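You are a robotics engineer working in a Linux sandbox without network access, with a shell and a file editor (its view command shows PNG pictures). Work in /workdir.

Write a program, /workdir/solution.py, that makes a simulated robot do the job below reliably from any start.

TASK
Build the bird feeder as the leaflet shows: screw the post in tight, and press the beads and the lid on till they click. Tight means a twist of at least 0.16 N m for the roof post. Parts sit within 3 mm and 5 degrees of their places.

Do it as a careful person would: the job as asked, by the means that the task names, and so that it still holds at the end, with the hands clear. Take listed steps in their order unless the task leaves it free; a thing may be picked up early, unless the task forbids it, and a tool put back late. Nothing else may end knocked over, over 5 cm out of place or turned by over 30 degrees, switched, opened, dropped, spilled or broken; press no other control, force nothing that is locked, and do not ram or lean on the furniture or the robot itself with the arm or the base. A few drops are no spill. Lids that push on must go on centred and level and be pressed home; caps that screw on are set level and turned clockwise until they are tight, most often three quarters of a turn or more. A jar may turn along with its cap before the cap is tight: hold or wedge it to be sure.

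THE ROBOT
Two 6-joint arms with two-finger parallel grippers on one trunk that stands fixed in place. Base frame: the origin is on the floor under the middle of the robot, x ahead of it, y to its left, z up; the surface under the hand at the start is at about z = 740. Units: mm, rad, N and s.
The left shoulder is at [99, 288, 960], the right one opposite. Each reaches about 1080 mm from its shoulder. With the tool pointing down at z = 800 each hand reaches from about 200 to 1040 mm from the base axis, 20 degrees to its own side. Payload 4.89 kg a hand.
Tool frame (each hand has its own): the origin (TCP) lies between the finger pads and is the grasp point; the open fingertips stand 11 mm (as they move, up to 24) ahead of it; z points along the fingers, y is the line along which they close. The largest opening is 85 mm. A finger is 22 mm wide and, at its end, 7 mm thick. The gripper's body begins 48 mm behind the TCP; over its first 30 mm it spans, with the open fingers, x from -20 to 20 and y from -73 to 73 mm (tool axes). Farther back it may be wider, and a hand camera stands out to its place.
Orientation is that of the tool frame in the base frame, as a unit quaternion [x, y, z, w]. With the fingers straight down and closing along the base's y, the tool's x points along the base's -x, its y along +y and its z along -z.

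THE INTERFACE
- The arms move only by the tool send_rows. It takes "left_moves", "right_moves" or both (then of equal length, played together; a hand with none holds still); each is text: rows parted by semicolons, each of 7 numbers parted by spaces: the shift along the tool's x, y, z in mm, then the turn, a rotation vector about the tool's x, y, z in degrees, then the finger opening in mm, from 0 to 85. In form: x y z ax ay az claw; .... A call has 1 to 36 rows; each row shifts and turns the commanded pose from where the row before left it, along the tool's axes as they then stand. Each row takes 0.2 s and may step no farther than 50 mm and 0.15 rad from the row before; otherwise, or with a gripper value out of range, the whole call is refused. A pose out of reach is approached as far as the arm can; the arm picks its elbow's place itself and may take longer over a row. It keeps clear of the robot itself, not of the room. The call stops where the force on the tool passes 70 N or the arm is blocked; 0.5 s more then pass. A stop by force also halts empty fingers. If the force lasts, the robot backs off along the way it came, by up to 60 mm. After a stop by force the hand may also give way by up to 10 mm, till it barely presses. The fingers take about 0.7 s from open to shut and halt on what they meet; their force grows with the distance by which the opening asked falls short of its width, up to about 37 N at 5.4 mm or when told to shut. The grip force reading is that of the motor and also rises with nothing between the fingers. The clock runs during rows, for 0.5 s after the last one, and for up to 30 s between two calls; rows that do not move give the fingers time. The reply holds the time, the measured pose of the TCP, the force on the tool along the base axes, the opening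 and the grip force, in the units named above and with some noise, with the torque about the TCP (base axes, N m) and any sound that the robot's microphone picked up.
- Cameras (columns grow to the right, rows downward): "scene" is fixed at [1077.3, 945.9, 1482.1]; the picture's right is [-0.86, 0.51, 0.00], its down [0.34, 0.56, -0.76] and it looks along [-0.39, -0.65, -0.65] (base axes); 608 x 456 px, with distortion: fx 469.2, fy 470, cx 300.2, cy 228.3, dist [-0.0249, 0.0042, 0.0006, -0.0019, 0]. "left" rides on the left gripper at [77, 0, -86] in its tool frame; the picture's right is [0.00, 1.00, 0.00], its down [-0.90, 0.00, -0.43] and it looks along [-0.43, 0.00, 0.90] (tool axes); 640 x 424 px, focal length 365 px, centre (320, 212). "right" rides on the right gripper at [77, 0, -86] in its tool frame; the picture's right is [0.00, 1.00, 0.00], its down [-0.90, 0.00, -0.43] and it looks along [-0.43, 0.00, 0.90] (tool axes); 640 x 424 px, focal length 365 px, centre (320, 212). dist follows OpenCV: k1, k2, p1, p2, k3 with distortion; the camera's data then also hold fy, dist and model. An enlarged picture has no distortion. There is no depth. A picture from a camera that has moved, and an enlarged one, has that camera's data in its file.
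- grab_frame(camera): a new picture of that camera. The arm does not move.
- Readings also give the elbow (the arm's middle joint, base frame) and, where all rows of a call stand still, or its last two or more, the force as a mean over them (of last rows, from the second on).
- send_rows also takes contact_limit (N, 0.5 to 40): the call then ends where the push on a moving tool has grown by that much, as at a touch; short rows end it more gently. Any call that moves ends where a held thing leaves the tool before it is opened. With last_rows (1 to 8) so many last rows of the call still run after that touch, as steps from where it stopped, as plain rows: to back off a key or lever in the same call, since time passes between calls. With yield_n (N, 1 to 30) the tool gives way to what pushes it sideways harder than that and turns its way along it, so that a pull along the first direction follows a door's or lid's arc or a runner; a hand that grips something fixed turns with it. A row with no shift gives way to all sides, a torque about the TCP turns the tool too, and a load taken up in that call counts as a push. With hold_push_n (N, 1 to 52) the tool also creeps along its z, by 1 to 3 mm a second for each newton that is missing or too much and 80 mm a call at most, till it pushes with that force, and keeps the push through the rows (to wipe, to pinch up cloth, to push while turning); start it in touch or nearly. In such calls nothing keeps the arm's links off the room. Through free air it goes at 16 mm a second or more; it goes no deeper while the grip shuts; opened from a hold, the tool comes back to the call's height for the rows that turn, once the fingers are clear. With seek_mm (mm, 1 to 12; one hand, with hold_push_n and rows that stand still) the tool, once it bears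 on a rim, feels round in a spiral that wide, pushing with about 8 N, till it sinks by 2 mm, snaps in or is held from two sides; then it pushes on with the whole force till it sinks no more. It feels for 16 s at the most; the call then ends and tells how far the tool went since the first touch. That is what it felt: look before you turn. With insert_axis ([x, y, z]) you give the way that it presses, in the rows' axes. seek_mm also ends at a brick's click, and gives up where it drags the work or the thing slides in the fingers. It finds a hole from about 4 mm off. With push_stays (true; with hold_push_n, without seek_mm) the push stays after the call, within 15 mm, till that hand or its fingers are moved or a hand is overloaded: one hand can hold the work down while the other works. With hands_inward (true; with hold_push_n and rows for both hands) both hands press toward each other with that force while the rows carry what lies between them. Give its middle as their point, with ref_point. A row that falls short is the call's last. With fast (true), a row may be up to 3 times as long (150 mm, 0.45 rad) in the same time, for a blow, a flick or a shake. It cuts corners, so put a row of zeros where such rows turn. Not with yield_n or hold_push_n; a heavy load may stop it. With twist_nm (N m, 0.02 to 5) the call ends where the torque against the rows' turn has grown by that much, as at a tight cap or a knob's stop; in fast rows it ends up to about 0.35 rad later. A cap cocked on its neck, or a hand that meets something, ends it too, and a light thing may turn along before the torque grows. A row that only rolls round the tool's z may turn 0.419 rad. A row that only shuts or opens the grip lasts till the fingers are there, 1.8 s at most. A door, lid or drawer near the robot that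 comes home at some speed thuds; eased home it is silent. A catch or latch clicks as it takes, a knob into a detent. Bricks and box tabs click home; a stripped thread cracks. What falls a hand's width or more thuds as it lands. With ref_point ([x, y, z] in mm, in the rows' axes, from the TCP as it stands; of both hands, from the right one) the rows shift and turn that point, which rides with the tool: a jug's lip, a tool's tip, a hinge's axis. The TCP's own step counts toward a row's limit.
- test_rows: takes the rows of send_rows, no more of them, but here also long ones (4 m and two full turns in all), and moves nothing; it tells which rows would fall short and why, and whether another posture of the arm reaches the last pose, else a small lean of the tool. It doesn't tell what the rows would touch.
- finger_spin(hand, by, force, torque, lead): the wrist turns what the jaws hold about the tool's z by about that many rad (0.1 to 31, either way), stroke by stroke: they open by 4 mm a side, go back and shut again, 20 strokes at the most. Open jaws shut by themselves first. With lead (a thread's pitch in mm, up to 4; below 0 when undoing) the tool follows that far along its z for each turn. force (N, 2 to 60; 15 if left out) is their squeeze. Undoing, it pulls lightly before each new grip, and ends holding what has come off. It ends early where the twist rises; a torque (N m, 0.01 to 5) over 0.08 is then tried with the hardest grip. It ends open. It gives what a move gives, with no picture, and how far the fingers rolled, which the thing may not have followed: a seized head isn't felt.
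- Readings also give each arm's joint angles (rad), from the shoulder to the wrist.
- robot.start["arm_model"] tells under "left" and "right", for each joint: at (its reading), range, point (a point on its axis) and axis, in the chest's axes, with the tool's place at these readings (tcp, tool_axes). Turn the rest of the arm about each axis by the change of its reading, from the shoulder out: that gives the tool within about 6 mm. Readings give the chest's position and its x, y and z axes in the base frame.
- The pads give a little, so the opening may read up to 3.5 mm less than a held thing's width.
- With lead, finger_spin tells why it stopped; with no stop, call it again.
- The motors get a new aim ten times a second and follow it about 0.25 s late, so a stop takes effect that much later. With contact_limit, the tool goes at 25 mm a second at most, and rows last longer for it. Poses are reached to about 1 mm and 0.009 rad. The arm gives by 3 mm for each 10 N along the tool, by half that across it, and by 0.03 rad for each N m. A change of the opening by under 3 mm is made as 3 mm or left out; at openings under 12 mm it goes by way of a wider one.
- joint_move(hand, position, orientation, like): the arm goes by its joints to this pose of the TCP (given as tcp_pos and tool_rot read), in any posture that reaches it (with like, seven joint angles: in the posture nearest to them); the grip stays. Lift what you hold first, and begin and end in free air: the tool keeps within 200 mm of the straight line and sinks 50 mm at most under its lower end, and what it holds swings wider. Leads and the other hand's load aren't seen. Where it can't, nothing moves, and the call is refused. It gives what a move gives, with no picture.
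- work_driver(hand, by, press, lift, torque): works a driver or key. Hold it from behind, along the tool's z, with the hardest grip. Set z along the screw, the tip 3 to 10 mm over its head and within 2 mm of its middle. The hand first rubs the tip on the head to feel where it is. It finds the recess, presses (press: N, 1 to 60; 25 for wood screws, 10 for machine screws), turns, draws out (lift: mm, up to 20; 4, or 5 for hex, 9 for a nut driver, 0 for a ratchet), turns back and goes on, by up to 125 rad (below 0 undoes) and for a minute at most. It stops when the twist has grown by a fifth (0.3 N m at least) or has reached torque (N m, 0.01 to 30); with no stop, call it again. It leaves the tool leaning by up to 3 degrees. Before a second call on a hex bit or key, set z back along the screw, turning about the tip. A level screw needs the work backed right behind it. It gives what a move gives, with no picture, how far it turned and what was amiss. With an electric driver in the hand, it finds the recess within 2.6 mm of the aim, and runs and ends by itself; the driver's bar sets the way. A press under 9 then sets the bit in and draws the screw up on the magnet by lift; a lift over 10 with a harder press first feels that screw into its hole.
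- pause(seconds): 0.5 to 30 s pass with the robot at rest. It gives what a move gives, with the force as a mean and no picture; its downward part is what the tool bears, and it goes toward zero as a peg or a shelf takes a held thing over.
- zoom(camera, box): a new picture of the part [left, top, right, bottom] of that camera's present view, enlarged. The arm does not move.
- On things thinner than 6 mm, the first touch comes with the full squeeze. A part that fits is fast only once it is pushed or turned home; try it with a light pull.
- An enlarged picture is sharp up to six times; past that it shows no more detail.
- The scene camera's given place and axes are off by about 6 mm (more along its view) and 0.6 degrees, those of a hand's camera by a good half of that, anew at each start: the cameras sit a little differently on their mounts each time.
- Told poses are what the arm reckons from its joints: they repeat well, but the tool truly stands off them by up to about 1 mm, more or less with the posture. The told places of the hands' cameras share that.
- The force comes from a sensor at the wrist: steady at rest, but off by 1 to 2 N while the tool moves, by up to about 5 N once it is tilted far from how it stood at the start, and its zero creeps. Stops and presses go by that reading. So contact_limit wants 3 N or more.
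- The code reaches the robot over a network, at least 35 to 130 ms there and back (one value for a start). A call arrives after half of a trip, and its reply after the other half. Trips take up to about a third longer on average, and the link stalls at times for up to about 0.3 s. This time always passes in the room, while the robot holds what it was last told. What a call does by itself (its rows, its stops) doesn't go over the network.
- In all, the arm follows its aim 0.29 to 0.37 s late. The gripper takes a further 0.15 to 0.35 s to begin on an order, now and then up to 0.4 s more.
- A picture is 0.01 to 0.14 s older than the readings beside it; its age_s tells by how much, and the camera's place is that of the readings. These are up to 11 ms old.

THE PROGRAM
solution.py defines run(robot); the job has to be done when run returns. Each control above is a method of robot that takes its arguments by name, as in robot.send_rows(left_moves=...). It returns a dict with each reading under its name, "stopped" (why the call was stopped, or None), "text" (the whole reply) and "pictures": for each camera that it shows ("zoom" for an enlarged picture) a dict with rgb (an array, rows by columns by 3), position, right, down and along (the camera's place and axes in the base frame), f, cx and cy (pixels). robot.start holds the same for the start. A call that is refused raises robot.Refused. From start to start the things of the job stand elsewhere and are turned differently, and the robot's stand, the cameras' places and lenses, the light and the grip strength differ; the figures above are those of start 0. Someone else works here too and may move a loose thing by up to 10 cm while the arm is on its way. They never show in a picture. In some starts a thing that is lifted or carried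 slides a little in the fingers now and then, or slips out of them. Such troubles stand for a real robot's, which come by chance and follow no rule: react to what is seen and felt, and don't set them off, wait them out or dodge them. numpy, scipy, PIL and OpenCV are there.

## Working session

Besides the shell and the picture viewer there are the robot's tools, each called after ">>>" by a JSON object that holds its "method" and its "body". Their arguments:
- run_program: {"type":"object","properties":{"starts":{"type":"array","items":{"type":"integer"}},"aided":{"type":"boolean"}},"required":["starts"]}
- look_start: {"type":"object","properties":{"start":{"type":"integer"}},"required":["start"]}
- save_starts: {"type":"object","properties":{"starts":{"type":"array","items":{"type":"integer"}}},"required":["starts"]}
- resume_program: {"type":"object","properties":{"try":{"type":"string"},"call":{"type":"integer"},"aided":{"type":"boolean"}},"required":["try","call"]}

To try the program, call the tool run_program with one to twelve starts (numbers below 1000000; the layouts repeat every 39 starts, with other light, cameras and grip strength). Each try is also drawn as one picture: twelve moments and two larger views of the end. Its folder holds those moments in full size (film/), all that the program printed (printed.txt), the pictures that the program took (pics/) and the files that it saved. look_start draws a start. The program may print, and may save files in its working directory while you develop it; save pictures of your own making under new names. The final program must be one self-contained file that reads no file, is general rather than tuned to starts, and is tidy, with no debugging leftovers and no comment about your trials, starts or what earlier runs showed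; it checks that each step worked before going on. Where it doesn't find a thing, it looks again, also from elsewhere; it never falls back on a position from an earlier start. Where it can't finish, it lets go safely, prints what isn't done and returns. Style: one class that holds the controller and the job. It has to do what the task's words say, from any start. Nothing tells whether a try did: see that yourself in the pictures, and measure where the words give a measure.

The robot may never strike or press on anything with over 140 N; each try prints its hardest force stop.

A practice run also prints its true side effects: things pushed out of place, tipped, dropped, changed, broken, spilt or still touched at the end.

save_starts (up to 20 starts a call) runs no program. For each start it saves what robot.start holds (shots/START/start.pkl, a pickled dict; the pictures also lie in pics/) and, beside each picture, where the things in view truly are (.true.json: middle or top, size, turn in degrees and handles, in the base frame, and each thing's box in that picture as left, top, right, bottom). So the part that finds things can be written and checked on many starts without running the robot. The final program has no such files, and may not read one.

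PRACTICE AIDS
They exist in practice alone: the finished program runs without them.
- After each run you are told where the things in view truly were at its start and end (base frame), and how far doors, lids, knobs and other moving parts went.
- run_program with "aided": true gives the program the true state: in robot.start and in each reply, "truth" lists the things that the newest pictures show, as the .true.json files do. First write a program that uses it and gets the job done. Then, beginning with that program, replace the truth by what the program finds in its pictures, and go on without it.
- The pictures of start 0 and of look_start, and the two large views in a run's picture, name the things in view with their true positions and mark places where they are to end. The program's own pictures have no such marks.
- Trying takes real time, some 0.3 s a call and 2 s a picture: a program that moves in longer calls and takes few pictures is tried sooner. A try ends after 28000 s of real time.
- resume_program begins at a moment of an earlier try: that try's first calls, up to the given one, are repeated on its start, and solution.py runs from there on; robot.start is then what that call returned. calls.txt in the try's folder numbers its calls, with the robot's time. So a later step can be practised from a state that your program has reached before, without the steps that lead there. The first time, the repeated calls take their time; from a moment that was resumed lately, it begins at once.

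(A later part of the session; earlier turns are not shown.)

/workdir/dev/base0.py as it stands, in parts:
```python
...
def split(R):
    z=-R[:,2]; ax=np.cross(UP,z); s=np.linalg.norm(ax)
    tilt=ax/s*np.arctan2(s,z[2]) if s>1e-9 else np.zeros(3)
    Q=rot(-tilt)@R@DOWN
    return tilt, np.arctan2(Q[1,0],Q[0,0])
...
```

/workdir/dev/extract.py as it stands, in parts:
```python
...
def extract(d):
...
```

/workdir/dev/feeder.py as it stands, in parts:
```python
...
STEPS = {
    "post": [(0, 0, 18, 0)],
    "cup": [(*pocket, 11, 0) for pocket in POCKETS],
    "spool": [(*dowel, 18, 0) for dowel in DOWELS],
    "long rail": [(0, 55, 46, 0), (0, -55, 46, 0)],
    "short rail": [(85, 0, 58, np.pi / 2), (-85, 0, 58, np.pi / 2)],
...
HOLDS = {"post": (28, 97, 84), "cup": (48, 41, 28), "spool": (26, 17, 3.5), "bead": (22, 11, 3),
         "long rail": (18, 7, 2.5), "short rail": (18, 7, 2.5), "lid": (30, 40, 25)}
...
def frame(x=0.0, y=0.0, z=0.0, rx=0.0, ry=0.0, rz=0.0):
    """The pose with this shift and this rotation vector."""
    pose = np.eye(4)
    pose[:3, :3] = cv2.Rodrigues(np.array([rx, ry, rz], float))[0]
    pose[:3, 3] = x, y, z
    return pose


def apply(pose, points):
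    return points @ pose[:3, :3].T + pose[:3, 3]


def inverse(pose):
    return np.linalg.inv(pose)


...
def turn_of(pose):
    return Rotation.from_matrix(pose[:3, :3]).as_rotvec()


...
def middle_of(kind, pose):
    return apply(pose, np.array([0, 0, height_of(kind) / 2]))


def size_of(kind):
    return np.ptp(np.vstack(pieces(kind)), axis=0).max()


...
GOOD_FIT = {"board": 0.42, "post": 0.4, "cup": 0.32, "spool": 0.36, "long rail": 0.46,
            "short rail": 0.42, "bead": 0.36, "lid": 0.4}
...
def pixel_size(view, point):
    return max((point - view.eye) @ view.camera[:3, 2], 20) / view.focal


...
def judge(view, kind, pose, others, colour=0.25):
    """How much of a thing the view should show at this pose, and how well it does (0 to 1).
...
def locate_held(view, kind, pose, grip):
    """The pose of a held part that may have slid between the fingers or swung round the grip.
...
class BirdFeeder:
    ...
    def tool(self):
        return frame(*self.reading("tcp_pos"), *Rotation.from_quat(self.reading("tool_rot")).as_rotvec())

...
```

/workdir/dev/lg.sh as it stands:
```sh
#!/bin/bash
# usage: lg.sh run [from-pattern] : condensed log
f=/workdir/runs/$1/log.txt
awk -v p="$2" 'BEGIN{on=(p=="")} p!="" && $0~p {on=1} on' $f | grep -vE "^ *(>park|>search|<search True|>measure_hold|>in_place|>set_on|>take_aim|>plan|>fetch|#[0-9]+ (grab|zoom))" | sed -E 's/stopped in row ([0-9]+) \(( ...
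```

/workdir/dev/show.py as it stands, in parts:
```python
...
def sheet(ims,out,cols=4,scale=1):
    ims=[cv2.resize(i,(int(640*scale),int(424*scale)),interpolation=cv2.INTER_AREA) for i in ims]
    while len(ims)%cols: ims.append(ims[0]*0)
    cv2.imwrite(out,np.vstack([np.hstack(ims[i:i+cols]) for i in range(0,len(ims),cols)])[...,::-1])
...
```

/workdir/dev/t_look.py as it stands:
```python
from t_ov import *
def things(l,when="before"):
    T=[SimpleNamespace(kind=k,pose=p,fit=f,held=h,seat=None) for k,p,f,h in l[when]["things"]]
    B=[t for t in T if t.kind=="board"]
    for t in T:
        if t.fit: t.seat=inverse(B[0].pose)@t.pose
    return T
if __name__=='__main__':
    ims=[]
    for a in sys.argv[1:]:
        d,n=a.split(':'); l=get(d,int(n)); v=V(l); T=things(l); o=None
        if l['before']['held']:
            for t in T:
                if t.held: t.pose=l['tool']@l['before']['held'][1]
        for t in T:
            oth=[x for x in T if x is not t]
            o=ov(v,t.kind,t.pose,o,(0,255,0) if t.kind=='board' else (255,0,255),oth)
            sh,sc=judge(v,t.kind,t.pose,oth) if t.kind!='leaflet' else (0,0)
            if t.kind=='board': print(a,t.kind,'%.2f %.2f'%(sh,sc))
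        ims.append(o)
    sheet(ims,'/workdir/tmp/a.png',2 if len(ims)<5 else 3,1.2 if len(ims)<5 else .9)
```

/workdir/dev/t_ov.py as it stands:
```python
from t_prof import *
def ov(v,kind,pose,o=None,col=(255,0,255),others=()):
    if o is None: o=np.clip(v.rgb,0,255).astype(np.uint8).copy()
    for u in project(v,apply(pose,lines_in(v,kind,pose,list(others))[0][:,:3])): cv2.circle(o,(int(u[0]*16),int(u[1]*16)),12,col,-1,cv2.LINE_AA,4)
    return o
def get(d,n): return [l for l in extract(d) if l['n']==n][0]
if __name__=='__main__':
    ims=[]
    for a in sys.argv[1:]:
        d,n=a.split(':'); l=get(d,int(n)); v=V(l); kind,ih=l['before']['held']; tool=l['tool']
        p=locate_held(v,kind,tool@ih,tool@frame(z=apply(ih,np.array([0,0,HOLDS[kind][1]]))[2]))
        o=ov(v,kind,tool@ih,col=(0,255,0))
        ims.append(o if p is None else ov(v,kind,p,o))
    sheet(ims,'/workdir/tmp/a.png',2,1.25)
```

```bash
cd /workdir/dev; cat > t_hold.py <<'E'
from t_look import *
ims=[]
for a in sys.argv[1:]:
    d,n=a.split(':'); l=get(d,int(n)); v=V(l); kind,ih=l['before']['held']; tool=l['tool']
    GOOD=dict(GOOD_FIT); GOOD_FIT[kind]=-1
    p=locate_held(v,kind,tool@ih,tool@frame(z=apply(ih,np.array([0,0,HOLDS[kind][1]]))[2])); GOOD_FIT.update(GOOD)
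    print(a,kind,'before %.2f %.2f'%judge(v,kind,tool@ih,[]),'fit %.2f %.2f'%judge(v,kind,p,[]),'edges only %.2f'%judge(v,kind,p,[],0)[1],((inverse(tool)@p)[:3,3]-ih[:3,3]).round(1),l['mount'].round(3))
    ims.append(ov(v,kind,p,ov(v,kind,tool@ih,col=(0,255,0))))
sheet(ims,'/workdir/tmp/a.png',3,.75)
E
python3 t_hold.py 031_start14:180 031_start14:208 031_start14:457 031_start14:579 031_start14:849 031_start12:266 031_start12:272 031_start0:351 031_start15:182
```

```text
031_start14:180 spool before 0.55 0.26 fit 0.54 0.28 edges only 0.28 [ 0.2 -0.2  0. ] [-0.318 -0.759 -0.396 -0.001  0.    -0.     0.   ]
031_start14:208 spool before 0.56 0.22 fit 0.59 0.24 edges only 0.24 [ 0.2 -0.2 -0. ] [-0.318 -0.759 -0.396 -0.001  0.    -0.     0.   ]
031_start14:457 bead before 0.64 0.18 fit 0.64 0.17 edges only 0.17 [0. 0. 0.] [-0.318 -0.759 -0.396 -0.001  0.    -0.     0.   ]
031_start14:579 bead before 0.58 0.21 fit 0.58 0.20 edges only 0.20 [-0.  0. -0.] [-0.318 -0.759 -0.396 -0.001  0.    -0.     0.   ]
031_start14:849 bead before 0.64 0.30 fit 0.63 0.36 edges only 0.36 [ 0.1 -0.2  0.1] [-0.318 -0.759 -0.396 -0.001  0.    -0.     0.   ]
031_start12:266 bead before 0.64 0.33 fit 0.66 0.36 edges only 0.36 [ 0.1 -0.1  0.1] [-1.223e+00  5.230e-01 -5.947e+00  1.000e-03  2.000e-03  5.000e-03
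 -0.000e+00]
031_start12:272 bead before 0.64 0.32 fit 0.66 0.35 edges only 0.35 [ 0.1 -0.1  0.1] [-1.223e+00  5.230e-01 -5.947e+00  1.000e-03  2.000e-03  5.000e-03
 -0.000e+00]
031_start0:351 bead before 0.56 0.33 fit 0.56 0.35 edges only 0.35 [0. 0. 0.] [-1.170e-01 -2.205e+00  2.442e+00  1.000e-03  1.000e-03  2.000e-03
  1.000e-03]
031_start15:182 spool before 0.52 0.32 fit 0.52 0.34 edges only 0.34 [-0.  -0.1  0. ] [-9.00e-03 -1.55e-01 -1.58e+00 -1.00e-03  0.00e+00 -2.00e-03  0.00e+00]
```

View /workdir/tmp/a.png

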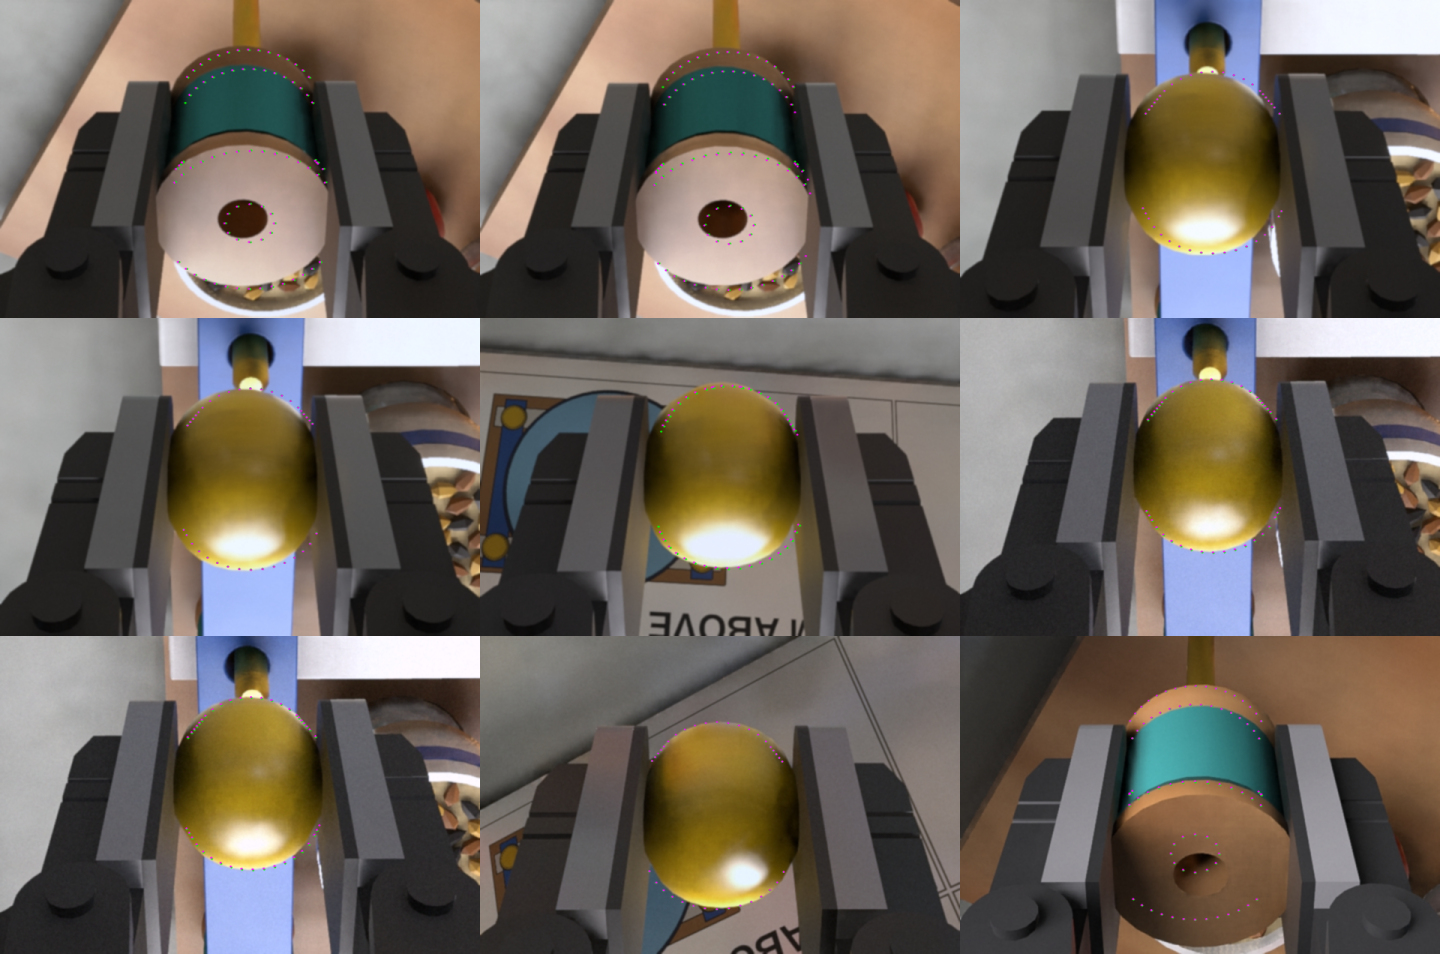

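```bash
cd /workdir/dev; cat > t_holdall.py <<'E'
"""all in-hand looks of some runs, with the present locate_held. env S=1 shrinks the zoom"""
import os,glob
os.environ['OMP_NUM_THREADS']=os.environ['OPENBLAS_NUM_THREADS']='1'
from t_look import *
cv2.setNumThreads(1)
def shrunk(l,field):
    p=dict(l['picture']); kind,ih=l['before']['held']; v=V(l)
    s=pixel_size(v,middle_of(kind,l['tool']@ih))*640/field
    if s>0.97: return l
    small=cv2.resize(p['rgb'],None,fx=s,fy=s,interpolation=cv2.INTER_AREA); h,w=small.shape[:2]; x,y=(640-w)//2,(424-h)//2
    p['rgb']=cv2.copyMakeBorder(small,y,424-h-y,x,640-w-x,cv2.BORDER_REPLICATE); p['f']*=s; p['cx']=p['cx']*s+x; p['cy']=p['cy']*s+y
    return dict(l,picture=p)
def fit(l):
    kind,ih=l['before']['held']; tool=l['tool']
    if os.environ.get('S') and kind in('bead','spool','cup'): l=shrunk(l,70+2.2*size_of(kind))
    v=V(l); G=GOOD_FIT[kind]; GOOD_FIT[kind]=-1
    p=locate_held(v,kind,tool@ih,tool@frame(z=apply(ih,np.array([0,0,HOLDS[kind][1]]))[2])); GOOD_FIT[kind]=G
    return v,p
def one(d):
    R=[]
    for l in extract(d):
        if l['by']=='measure_hold':
            kind,ih=l['before']['held']; v,p=fit(l); q=inverse(l['tool'])@p
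            R.append((d,l['n'],kind,judge(v,kind,p,[])[1],q[:3,3]-ih[:3,3],np.degrees(turn_of(q@inverse(ih))),q))
    extract.cache_clear()
    return R
if __name__=='__main__':
    from multiprocessing import Pool
    ds=sorted(os.path.basename(d) for a in sys.argv[2:] for d in glob.glob(f'/workdir/runs/{a}*'))
    R=sum(Pool(2).map(one,ds,1),[]); pickle.dump(R,open(f'/workdir/tmp/hold_{sys.argv[1]}.pkl','wb'))
    for k in STEPS:
        r=[x for x in R if x[2]==k]; s=np.array([x[3] for x in r]); d=np.array([x[4] for x in r])
        if r: print('%-10s n%d score p0/5/50 %s low %d | |d| p50 %s p95 %s'%(k,len(r),np.percentile(s,[0,5,50]).round(2),(s<=GOOD_FIT[k]).sum(),np.median(abs(d),0).round(2),np.percentile(abs(d),95,0).round(1)),[(x[0][4:],x[1]) for x in r if x[3]<=GOOD_FIT[k]][:4])
E
time python3 t_holdall.py base 031; S=1 python3 t_holdall.py s 031; W=190 ./lg.sh 031_start15 "#149 " | head -42
```

```text
post       n22 score p0/5/50 [0.55 0.62 0.68] low 0 | |d| p50 [0.61 0.46 0.76] p95 [1.9 2.5 4. ] []
cup        n26 score p0/5/50 [0.38 0.47 0.71] low 0 | |d| p50 [0.37 0.42 0.36] p95 [1.1 0.6 2. ] []
spool      n78 score p0/5/50 [0.14 0.22 0.69] low 21 | |d| p50 [0.2  0.21 0.1 ] p95 [2.2 0.7 1.4] [('start14', 180), ('start14', 183), ('start14', 186), ('start14', 189)]
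long rail  n25 score p0/5/50 [0.68 0.71 0.86] low 0 | |d| p50 [0.21 0.34 0.29] p95 [1.3 0.6 0.7] []
short rail n24 score p0/5/50 [0.58 0.64 0.76] low 0 | |d| p50 [0.27 0.29 0.12] p95 [0.6 1.1 0.4] []
bead       n110 score p0/5/50 [0.15 0.2  0.36] low 57 | |d| p50 [0.1  0.12 0.07] p95 [0.6 0.3 0.3] [('start0', 351), ('start12', 266), ('start12', 269), ('start12', 272)]
lid        n12 score p0/5/50 [0.55 0.58 0.67] low 0 | |d| p50 [0.38 0.14 0.33] p95 [1.6 0.6 5.3] []
post       n22 score p0/5/50 [0.55 0.62 0.68] low 0 | |d| p50 [0.61 0.46 0.76] p95 [1.9 2.5 4. ] []
cup        n26 score p0/5/50 [0.26 0.41 0.7 ] low 1 | |d| p50 [0.33 0.41 0.31] p95 [1.3 0.6 1.6] [('start19', 131)]
spool      n78 score p0/5/50 [0.22 0.35 0.7 ] low 5 | |d| p50 [0.29 0.32 0.17] p95 [2.2 1.1 1.2] [('start14', 180), ('start14', 183), ('start14', 217), ('start14', 251)]
long rail  n25 score p0/5/50 [0.68 0.71 0.86] low 0 | |d| p50 [0.21 0.34 0.29] p95 [1.3 0.6 0.7] []
short rail n24 score p0/5/50 [0.58 0.64 0.76] low 0 | |d| p50 [0.27 0.29 0.12] p95 [0.6 1.1 0.4] []
bead       n110 score p0/5/50 [0.2  0.3  0.55] low 22 | |d| p50 [0.14 0.34 0.11] p95 [0.5 0.7 0.4] [('start14', 457), ('start14', 460), ('start14', 463), ('start14', 482)]
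lid        n12 score p0/5/50 [0.55 0.58 0.67] low 0 | |d| p50 [0.38 0.14 0.33] p95 [1.6 0.6 5.3] []
    <measure_hold True spool d[-5.27, 0.06, 13.42] rot[0.0, 0.4, -0.0]
   <take_aim True board<785.5 253.5 740.0 y-214.4 t0.0>
   #151 l t439 n5  p[823.6, 154.3, 862.7] F[0.4, -0.7, 1.2] T0.0 o24.0 
   #152 l t441 n5  p[824.8, 154.4, 863.6] F[0.4, -0.2, 0.9] T0.02 o24.0 
   #153 l t443 n5  p[823.8, 155.0, 862.6] F[0.5, -0.8, 0.9] T0.01 o24.0 
   #154 l t444 n5  p[824.3, 154.5, 863.3] F[0.3, -0.3, 0.5] T0.02 o24.0 
   #155 l t448 n36 {'contact_limit': 4} p[824.2, 154.4, 846.3] F[-0.4, -0.5, 1.8] T0.01 o24.0 STOP12 touch
   #156 l t449 n27 {'contact_limit': 10} p[824.2, 154.3, 846.2] F[0.0, -0.8, 2.0] T0.01 o24.0 STOP4 touch
   #157 l t466 n2 {'hold_push_n': 10, 'seek_mm': 4, 'insert_axis': [0.0041855842086595905, -0.0015683453956078874, 0.9999900105388815]} p[824.4, 154.3, 846.1] F[-1.5, 0.1, 8.7] T0.03 o24.0 t
   #158 l t467 n2  p[824.6, 154.4, 864.2] F[1.0, -0.4, 0.5] T0.0 o24.0 
    #159 l t471 n13  p[824.4, 154.3, 871.8] F[0.6, -0.4, 0.8] T0.02 o24.0 
    <measure_hold True spool d[-0.22, 0.07, -0.13] rot[0.0, -0.3, -0.0]
   <take_aim True board<785.6 253.8 740.0 y-214.4 t0.0>
   #162 l t473 n5  p[823.7, 155.5, 862.8] F[0.3, -0.2, 1.2] T0.02 o24.0 
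   #163 l t475 n5  p[824.7, 155.0, 862.4] F[0.6, -0.8, 0.7] T0.01 o24.0 
   #164 l t477 n5  p[824.0, 155.2, 863.2] F[0.5, -0.6, 1.0] T0.02 o24.0 
   #165 l t478 n5  p[824.9, 154.7, 863.0] F[0.9, -0.5, 0.2] T0.01 o24.0 
   #166 l t482 n36 {'contact_limit': 4} p[824.9, 154.7, 846.3] F[-0.1, -0.8, 1.6] T0.02 o24.0 STOP12 touch
   #167 l t483 n27 {'contact_limit': 10} p[824.9, 154.7, 846.3] F[-0.1, -0.8, 2.3] T0.01 o24.0 STOP4 touch
   #168 l t500 n2 {'hold_push_n': 10, 'seek_mm': 4, 'insert_axis': [0.008809471181687496, 0.00814936094327767, 0.9999279879739916]} p[825.1, 154.6, 846.2] F[1.1, 2.3, 7.7] T0.01 o24.0 the le
   #169 l t501 n2  p[824.8, 153.7, 863.5] F[0.6, -0.4, 0.4] T0.01 o24.0 
    #170 l t504 n13  p[824.1, 154.9, 871.7] F[0.5, -0.3, 0.4] T0.01 o24.0 
    <measure_hold True spool d[-0.06, -0.07, -0.04] rot[-0.0, -0.0, 0.0]
   <take_aim True board<785.8 253.8 740.0 y-214.4 t0.0>
   #173 l t507 n4  p[824.1, 154.9, 863.5] F[0.0, -0.4, 0.7] T0.02 o24.0 
   #174 l t508 n4  p[824.8, 154.7, 862.1] F[0.6, -0.2, 0.7] T0.02 o24.0 
   #175 l t510 n4  p[824.5, 155.5, 863.0] F[0.6, -0.1, 0.3] T0.02 o24.0 
   #176 l t512 n4  p[824.6, 154.5, 863.0] F[0.5, -0.5, 0.9] T0.02 o24.0 
   #177 l t515 n36 {'contact_limit': 4} p[824.8, 154.3, 846.1] F[0.4, -0.1, 1.3] T0.01 o24.0 STOP13 touch
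   #178 l t516 n27 {'contact_limit': 10} p[824.8, 154.3, 846.1] F[0.0, 0.0, 2.1] T0.02 o24.0 STOP4 touch
   #179 l t533 n2 {'hold_push_n': 10, 'seek_mm': 4, 'insert_axis': [0.0030465879914825123, 0.005543069812473953, 0.9999799961392548]} p[825.2, 154.5, 846.0] F[-0.7, -0.3, 8.7] T0.0 o24.0 the
   #180 l t534 n2  p[825.2, 154.7, 863.4] F[1.0, -0.3, 0.4] T0.01 o24.0 
    #181 l t538 n13  p[825.0, 154.7, 872.3] F[0.3, -0.5, 0.3] T0.0 o24.0 
    <measure_hold False spool d[0.0, 0.0, 0.0] rot[-0.0, 0.0, -0.0]
    #184 l t542 n13  p[824.1, 155.0, 871.3] F[0.8, -0.5, 0.4] T0.01 o24.0 
    <measure_hold True spool d[0.12, 0.16, 0.09] rot[0.0, -0.0, -0.0]
   <take_aim True board<785.8 253.6 740.0 y-214.4 t0.0>
   #187 l t545 n5  p[824.8, 154.7, 863.2] F[0.3, -0.5, 1.2] T0.01 o24.0 
   #188 l t548 n36 {'contact_limit': 4} p[824.6, 154.5, 846.2] F[0.2, -0.5, 1.8] T0.01 o24.0 STOP13 touch
   #189 l t549 n27 {'contact_limit': 10} p[824.6, 154.5, 846.2] F[-0.2, -0.1, 2.0] T0.02 o24.0 STOP4 touch
   #190 l t567 n2 {'hold_push_n': 10, 'seek_mm': 4, 'insert_axis': [0.005653102354959182, -0.00022004290836716463, 0.9999839968793915]} p[824.5, 154.1, 846.1] F[1.8, 2.6, 8.5] T0.0 o24.0 the
   #191 l t568 n2  p[823.3, 153.4, 863.4] F[0.5, -0.4, 0.4] T0.0 o24.0 
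real	0m26.697s
user	0m48.988s
sys	0m1.380s
```

```bash
cd /workdir/dev; W=150 ./lg.sh 031_start15 "#141 " | head -12; grep -n "#14[0-9] " ../runs/031_start15/log.txt | grep -E "zoom|grab" ; python3 t_hold.py 031_start15:149 031_start15:160 031_start15:133 031_start19:131 031_start14:316 031_start14:381; W=150 ./lg.sh 031_start15 "#22 " | head -14
```

```text
  <in_place True board<785.6 254.4 740.0 y-214.4 t0.0>
 <mount_part True #141
 >mount_part spool<528.6 -2.0 740.0 y0.0 t0.0>
   <plan [<528.6 -2.0 740.0 y-30.0 t0.0>,<-0.0 0.0 27.3 y0.0 t180.0>] #141
   #142 l t417 n13  p[528.7, -1.9, 823.5] F[0.3, -0.4, 1.1] T0.01 o35.6 
   #144 l t421 n12 {'contact_limit': 6} p[526.9, -2.2, 766.6] F[0.7, -0.4, 1.3] T0.01 o35.6 
   #145 l t423 n1  p[526.8, -2.2, 766.6] F[0.7, -0.3, 1.2] T0.0 o24.3 
   #146 l t424 n3  p[526.5, -1.9, 806.4] F[0.7, -0.3, 0.5] T0.0 o24.3 
  <fetch True #146
    #147 l t432 n36  p[789.6, 106.9, 806.4] F[-0.1, -0.7, 0.4] T0.0 o24.3 
    #148 l t437 n19  p[825.8, 160.9, 858.5] F[0.3, -0.4, 1.1] T0.01 o24.0 
    <measure_hold True spool d[-5.27, 0.06, 13.42] rot[0.0, 0.4, -0.0]
298:   #141 grab_frame
309:   #143 grab_frame
319:     #149 zoom
031_start15:149 spool before 0.48 0.05 fit 0.52 0.38 edges only 0.38 [-5.3  0.1 13.4] [-9.00e-03 -1.55e-01 -1.58e+00 -1.00e-03  0.00e+00 -2.00e-03  0.00e+00]
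031_start15:160 spool before 0.52 0.36 fit 0.54 0.40 edges only 0.40 [-0.2  0.1 -0.1] [-9.00e-03 -1.55e-01 -1.58e+00 -1.00e-03  0.00e+00 -2.00e-03  0.00e+00]
   #22 l t62 n20  p[738.8, 432.9, 902.3] F[0.0, -0.2, 0.3] T-0.01 o38.3 
   #24 l t67 n11 {'contact_limit': 6} p[737.9, 433.2, 846.7] F[0.0, -0.2, 0.4] T0.02 o38.3 
   #25 l t68 n1  p[738.1, 432.9, 847.8] F[0.5, -0.1, 0.4] T0.01 o26.7 
   #26 l t70 n3  p[738.3, 432.9, 887.2] F[0.2, 0.5, 0.0] T0.01 o26.7 
  <fetch True #26
    #27 l t78 n36  p[786.5, 256.1, 888.5] F[0.6, -0.2, 0.3] T0.0 o18.4 
    #28 l t79 n3  p[786.5, 256.1, 888.5] F[0.5, -0.3, -0.1] T0.01 o18.4 
    >lose_held
     >forget post<786.8 256.5 781.8 y-3.7 t0.2>
    <lose_held None #28
   <take_aim False board<786.9 255.7 740.0 y-213.8 t0.0>
  <set_on None #28
 <mount_part False #28
 >put_awayTraceback (most recent call last):
  File "/workdir/dev/t_hold.py", line 4, in <module>
    d,n=a.split(':'); l=get(d,int(n)); v=V(l); kind,ih=l['before']['held']; tool=l['tool']
                        ~~~^^^^^^^^^^
  File "/workdir/dev/t_ov.py", line 6, in get
    def get(d,n): return [l for l in extract(d) if l['n']==n][0]
                         ~~~~~~~~~~~~~~~~~~~~~~~~~~~~~~~~~~~~^^^
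IndexError: list index out of range
```

```bash
cd /workdir/dev; python3 t_hold.py 031_start15:149 031_start15:160 031_start15:193 031_start19:131 031_start14:316 031_start14:381;  W=150 ./lg.sh 031_start15 "#28 " | sed -n 7,40p
```

```text
031_start15:149 spool before 0.48 0.05 fit 0.52 0.38 edges only 0.38 [-5.3  0.1 13.4] [-9.00e-03 -1.55e-01 -1.58e+00 -1.00e-03  0.00e+00 -2.00e-03  0.00e+00]
031_start15:160 spool before 0.52 0.36 fit 0.54 0.40 edges only 0.40 [-0.2  0.1 -0.1] [-9.00e-03 -1.55e-01 -1.58e+00 -1.00e-03  0.00e+00 -2.00e-03  0.00e+00]
 <mount_part False #28
 >put_away
 <put_away None #28
  >find_fallen post
  <find_fallen False #28
  >overlook [786.84, 256.51, 740.0] 0 480
   #29 l t83 n13  p[637.0, 290.6, 1082.5] F[0.9, -0.1, 0.7] T0.0 o85.3 
  >find_fallen post
   >examine post [843.16, 251.63, 773.0]
    #31 l t88 n14  p[799.6, 261.3, 907.4] F[0.7, -0.1, 1.0] T-0.01 o85.3 
    #33 l t93 n21  p[848.7, 207.2, 906.9] F[0.1, -0.2, -0.1] T0.01 o85.3 
    #35 l t101 n36  p[866.9, 288.9, 907.5] F[-0.4, -1.1, 0.9] T0.0 o85.3 
    >add post <805.7 258.1 758.0 y0.0 t0.0> 0.00 view
   <examine True #36 post [806, 258, 826] t0
  <find_fallen True #36
 >mount_part post<805.7 258.1 758.0 y0.0 t0.0>
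   <plan [<805.7 258.1 758.0 y0.0 t0.0>,<-0.0 0.0 107.6 y0.0 t180.0>] #36
   #37 l t126 n22  p[805.4, 258.3, 921.0] F[0.3, -0.6, 0.3] T0.01 o38.1 
   #39 l t130 n12 {'contact_limit': 6} p[805.2, 258.4, 865.7] F[0.3, 0.0, 0.7] T0.0 o38.1 
   #40 l t131 n1  p[805.2, 258.3, 865.9] F[0.1, -0.6, 0.8] T0.0 o26.7 
   #41 l t133 n3  p[805.2, 258.4, 905.4] F[0.1, -0.5, 0.0] T-0.01 o26.5 
  <fetch True #41
    #42 l t136 n13  p[786.4, 255.1, 889.6] F[0.2, -0.6, 0.3] T0.0 o26.5 
    <measure_hold True post d[-1.36, 0.74, 0.32] rot[-0.4, -1.1, -0.0]
   <take_aim True board<786.8 254.9 740.0 y-213.8 t0.0>
   #45 l t139 n5  p[786.8, 255.0, 881.5] F[0.4, -0.4, 0.3] T0.01 o26.5 
   #46 l t142 n20 {'contact_limit': 4} p[786.4, 254.9, 871.2] F[-1.0, -0.1, 0.5] T0.02 o26.5 STOP13 touch
  <set_on <-0.0 0.0 18.0 y-150.0 t0.0> #46
  >screw_in post<787.8 256.4 781.6 y-3.8 t1.2>
   #47 l t144 n4  p[786.4, 254.9, 871.2] F[-0.8, 0.1, 4.5] T0.02 o26.5 
   #48 l t145 n3  p[786.4, 254.9, 871.2] F[-1.8, 0.3, 8.5] T0.01 o26.5 
   #49 l t152 n30 {'twist_nm': 0.08} p[787.9, 255.8, 870.6] F[3.3, 0.5, 6.1] T0.03 o26.5 
   #50 l t153 n1  p[788.0, 255.9, 870.6] F[0.2, -0.6, 0.3] T-0.01 o38.1 
   #51 l t154 n2  p[786.7, 255.4, 867.7] F[0.4, -0.5, 0.2] T0.01 o38.1 Traceback (most recent call last):
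  File "/workdir/dev/t_hold.py", line 4, in <module>
    d,n=a.split(':'); l=get(d,int(n)); v=V(l); kind,ih=l['before']['held']; tool=l['tool']
                        ~~~^^^^^^^^^^
  File "/workdir/dev/t_ov.py", line 6, in get
    def get(d,n): return [l for l in extract(d) if l['n']==n][0]
                         ~~~~~~~~~~~~~~~~~~~~~~~~~~~~~~~~~~~~^^^
IndexError: list index out of range
```

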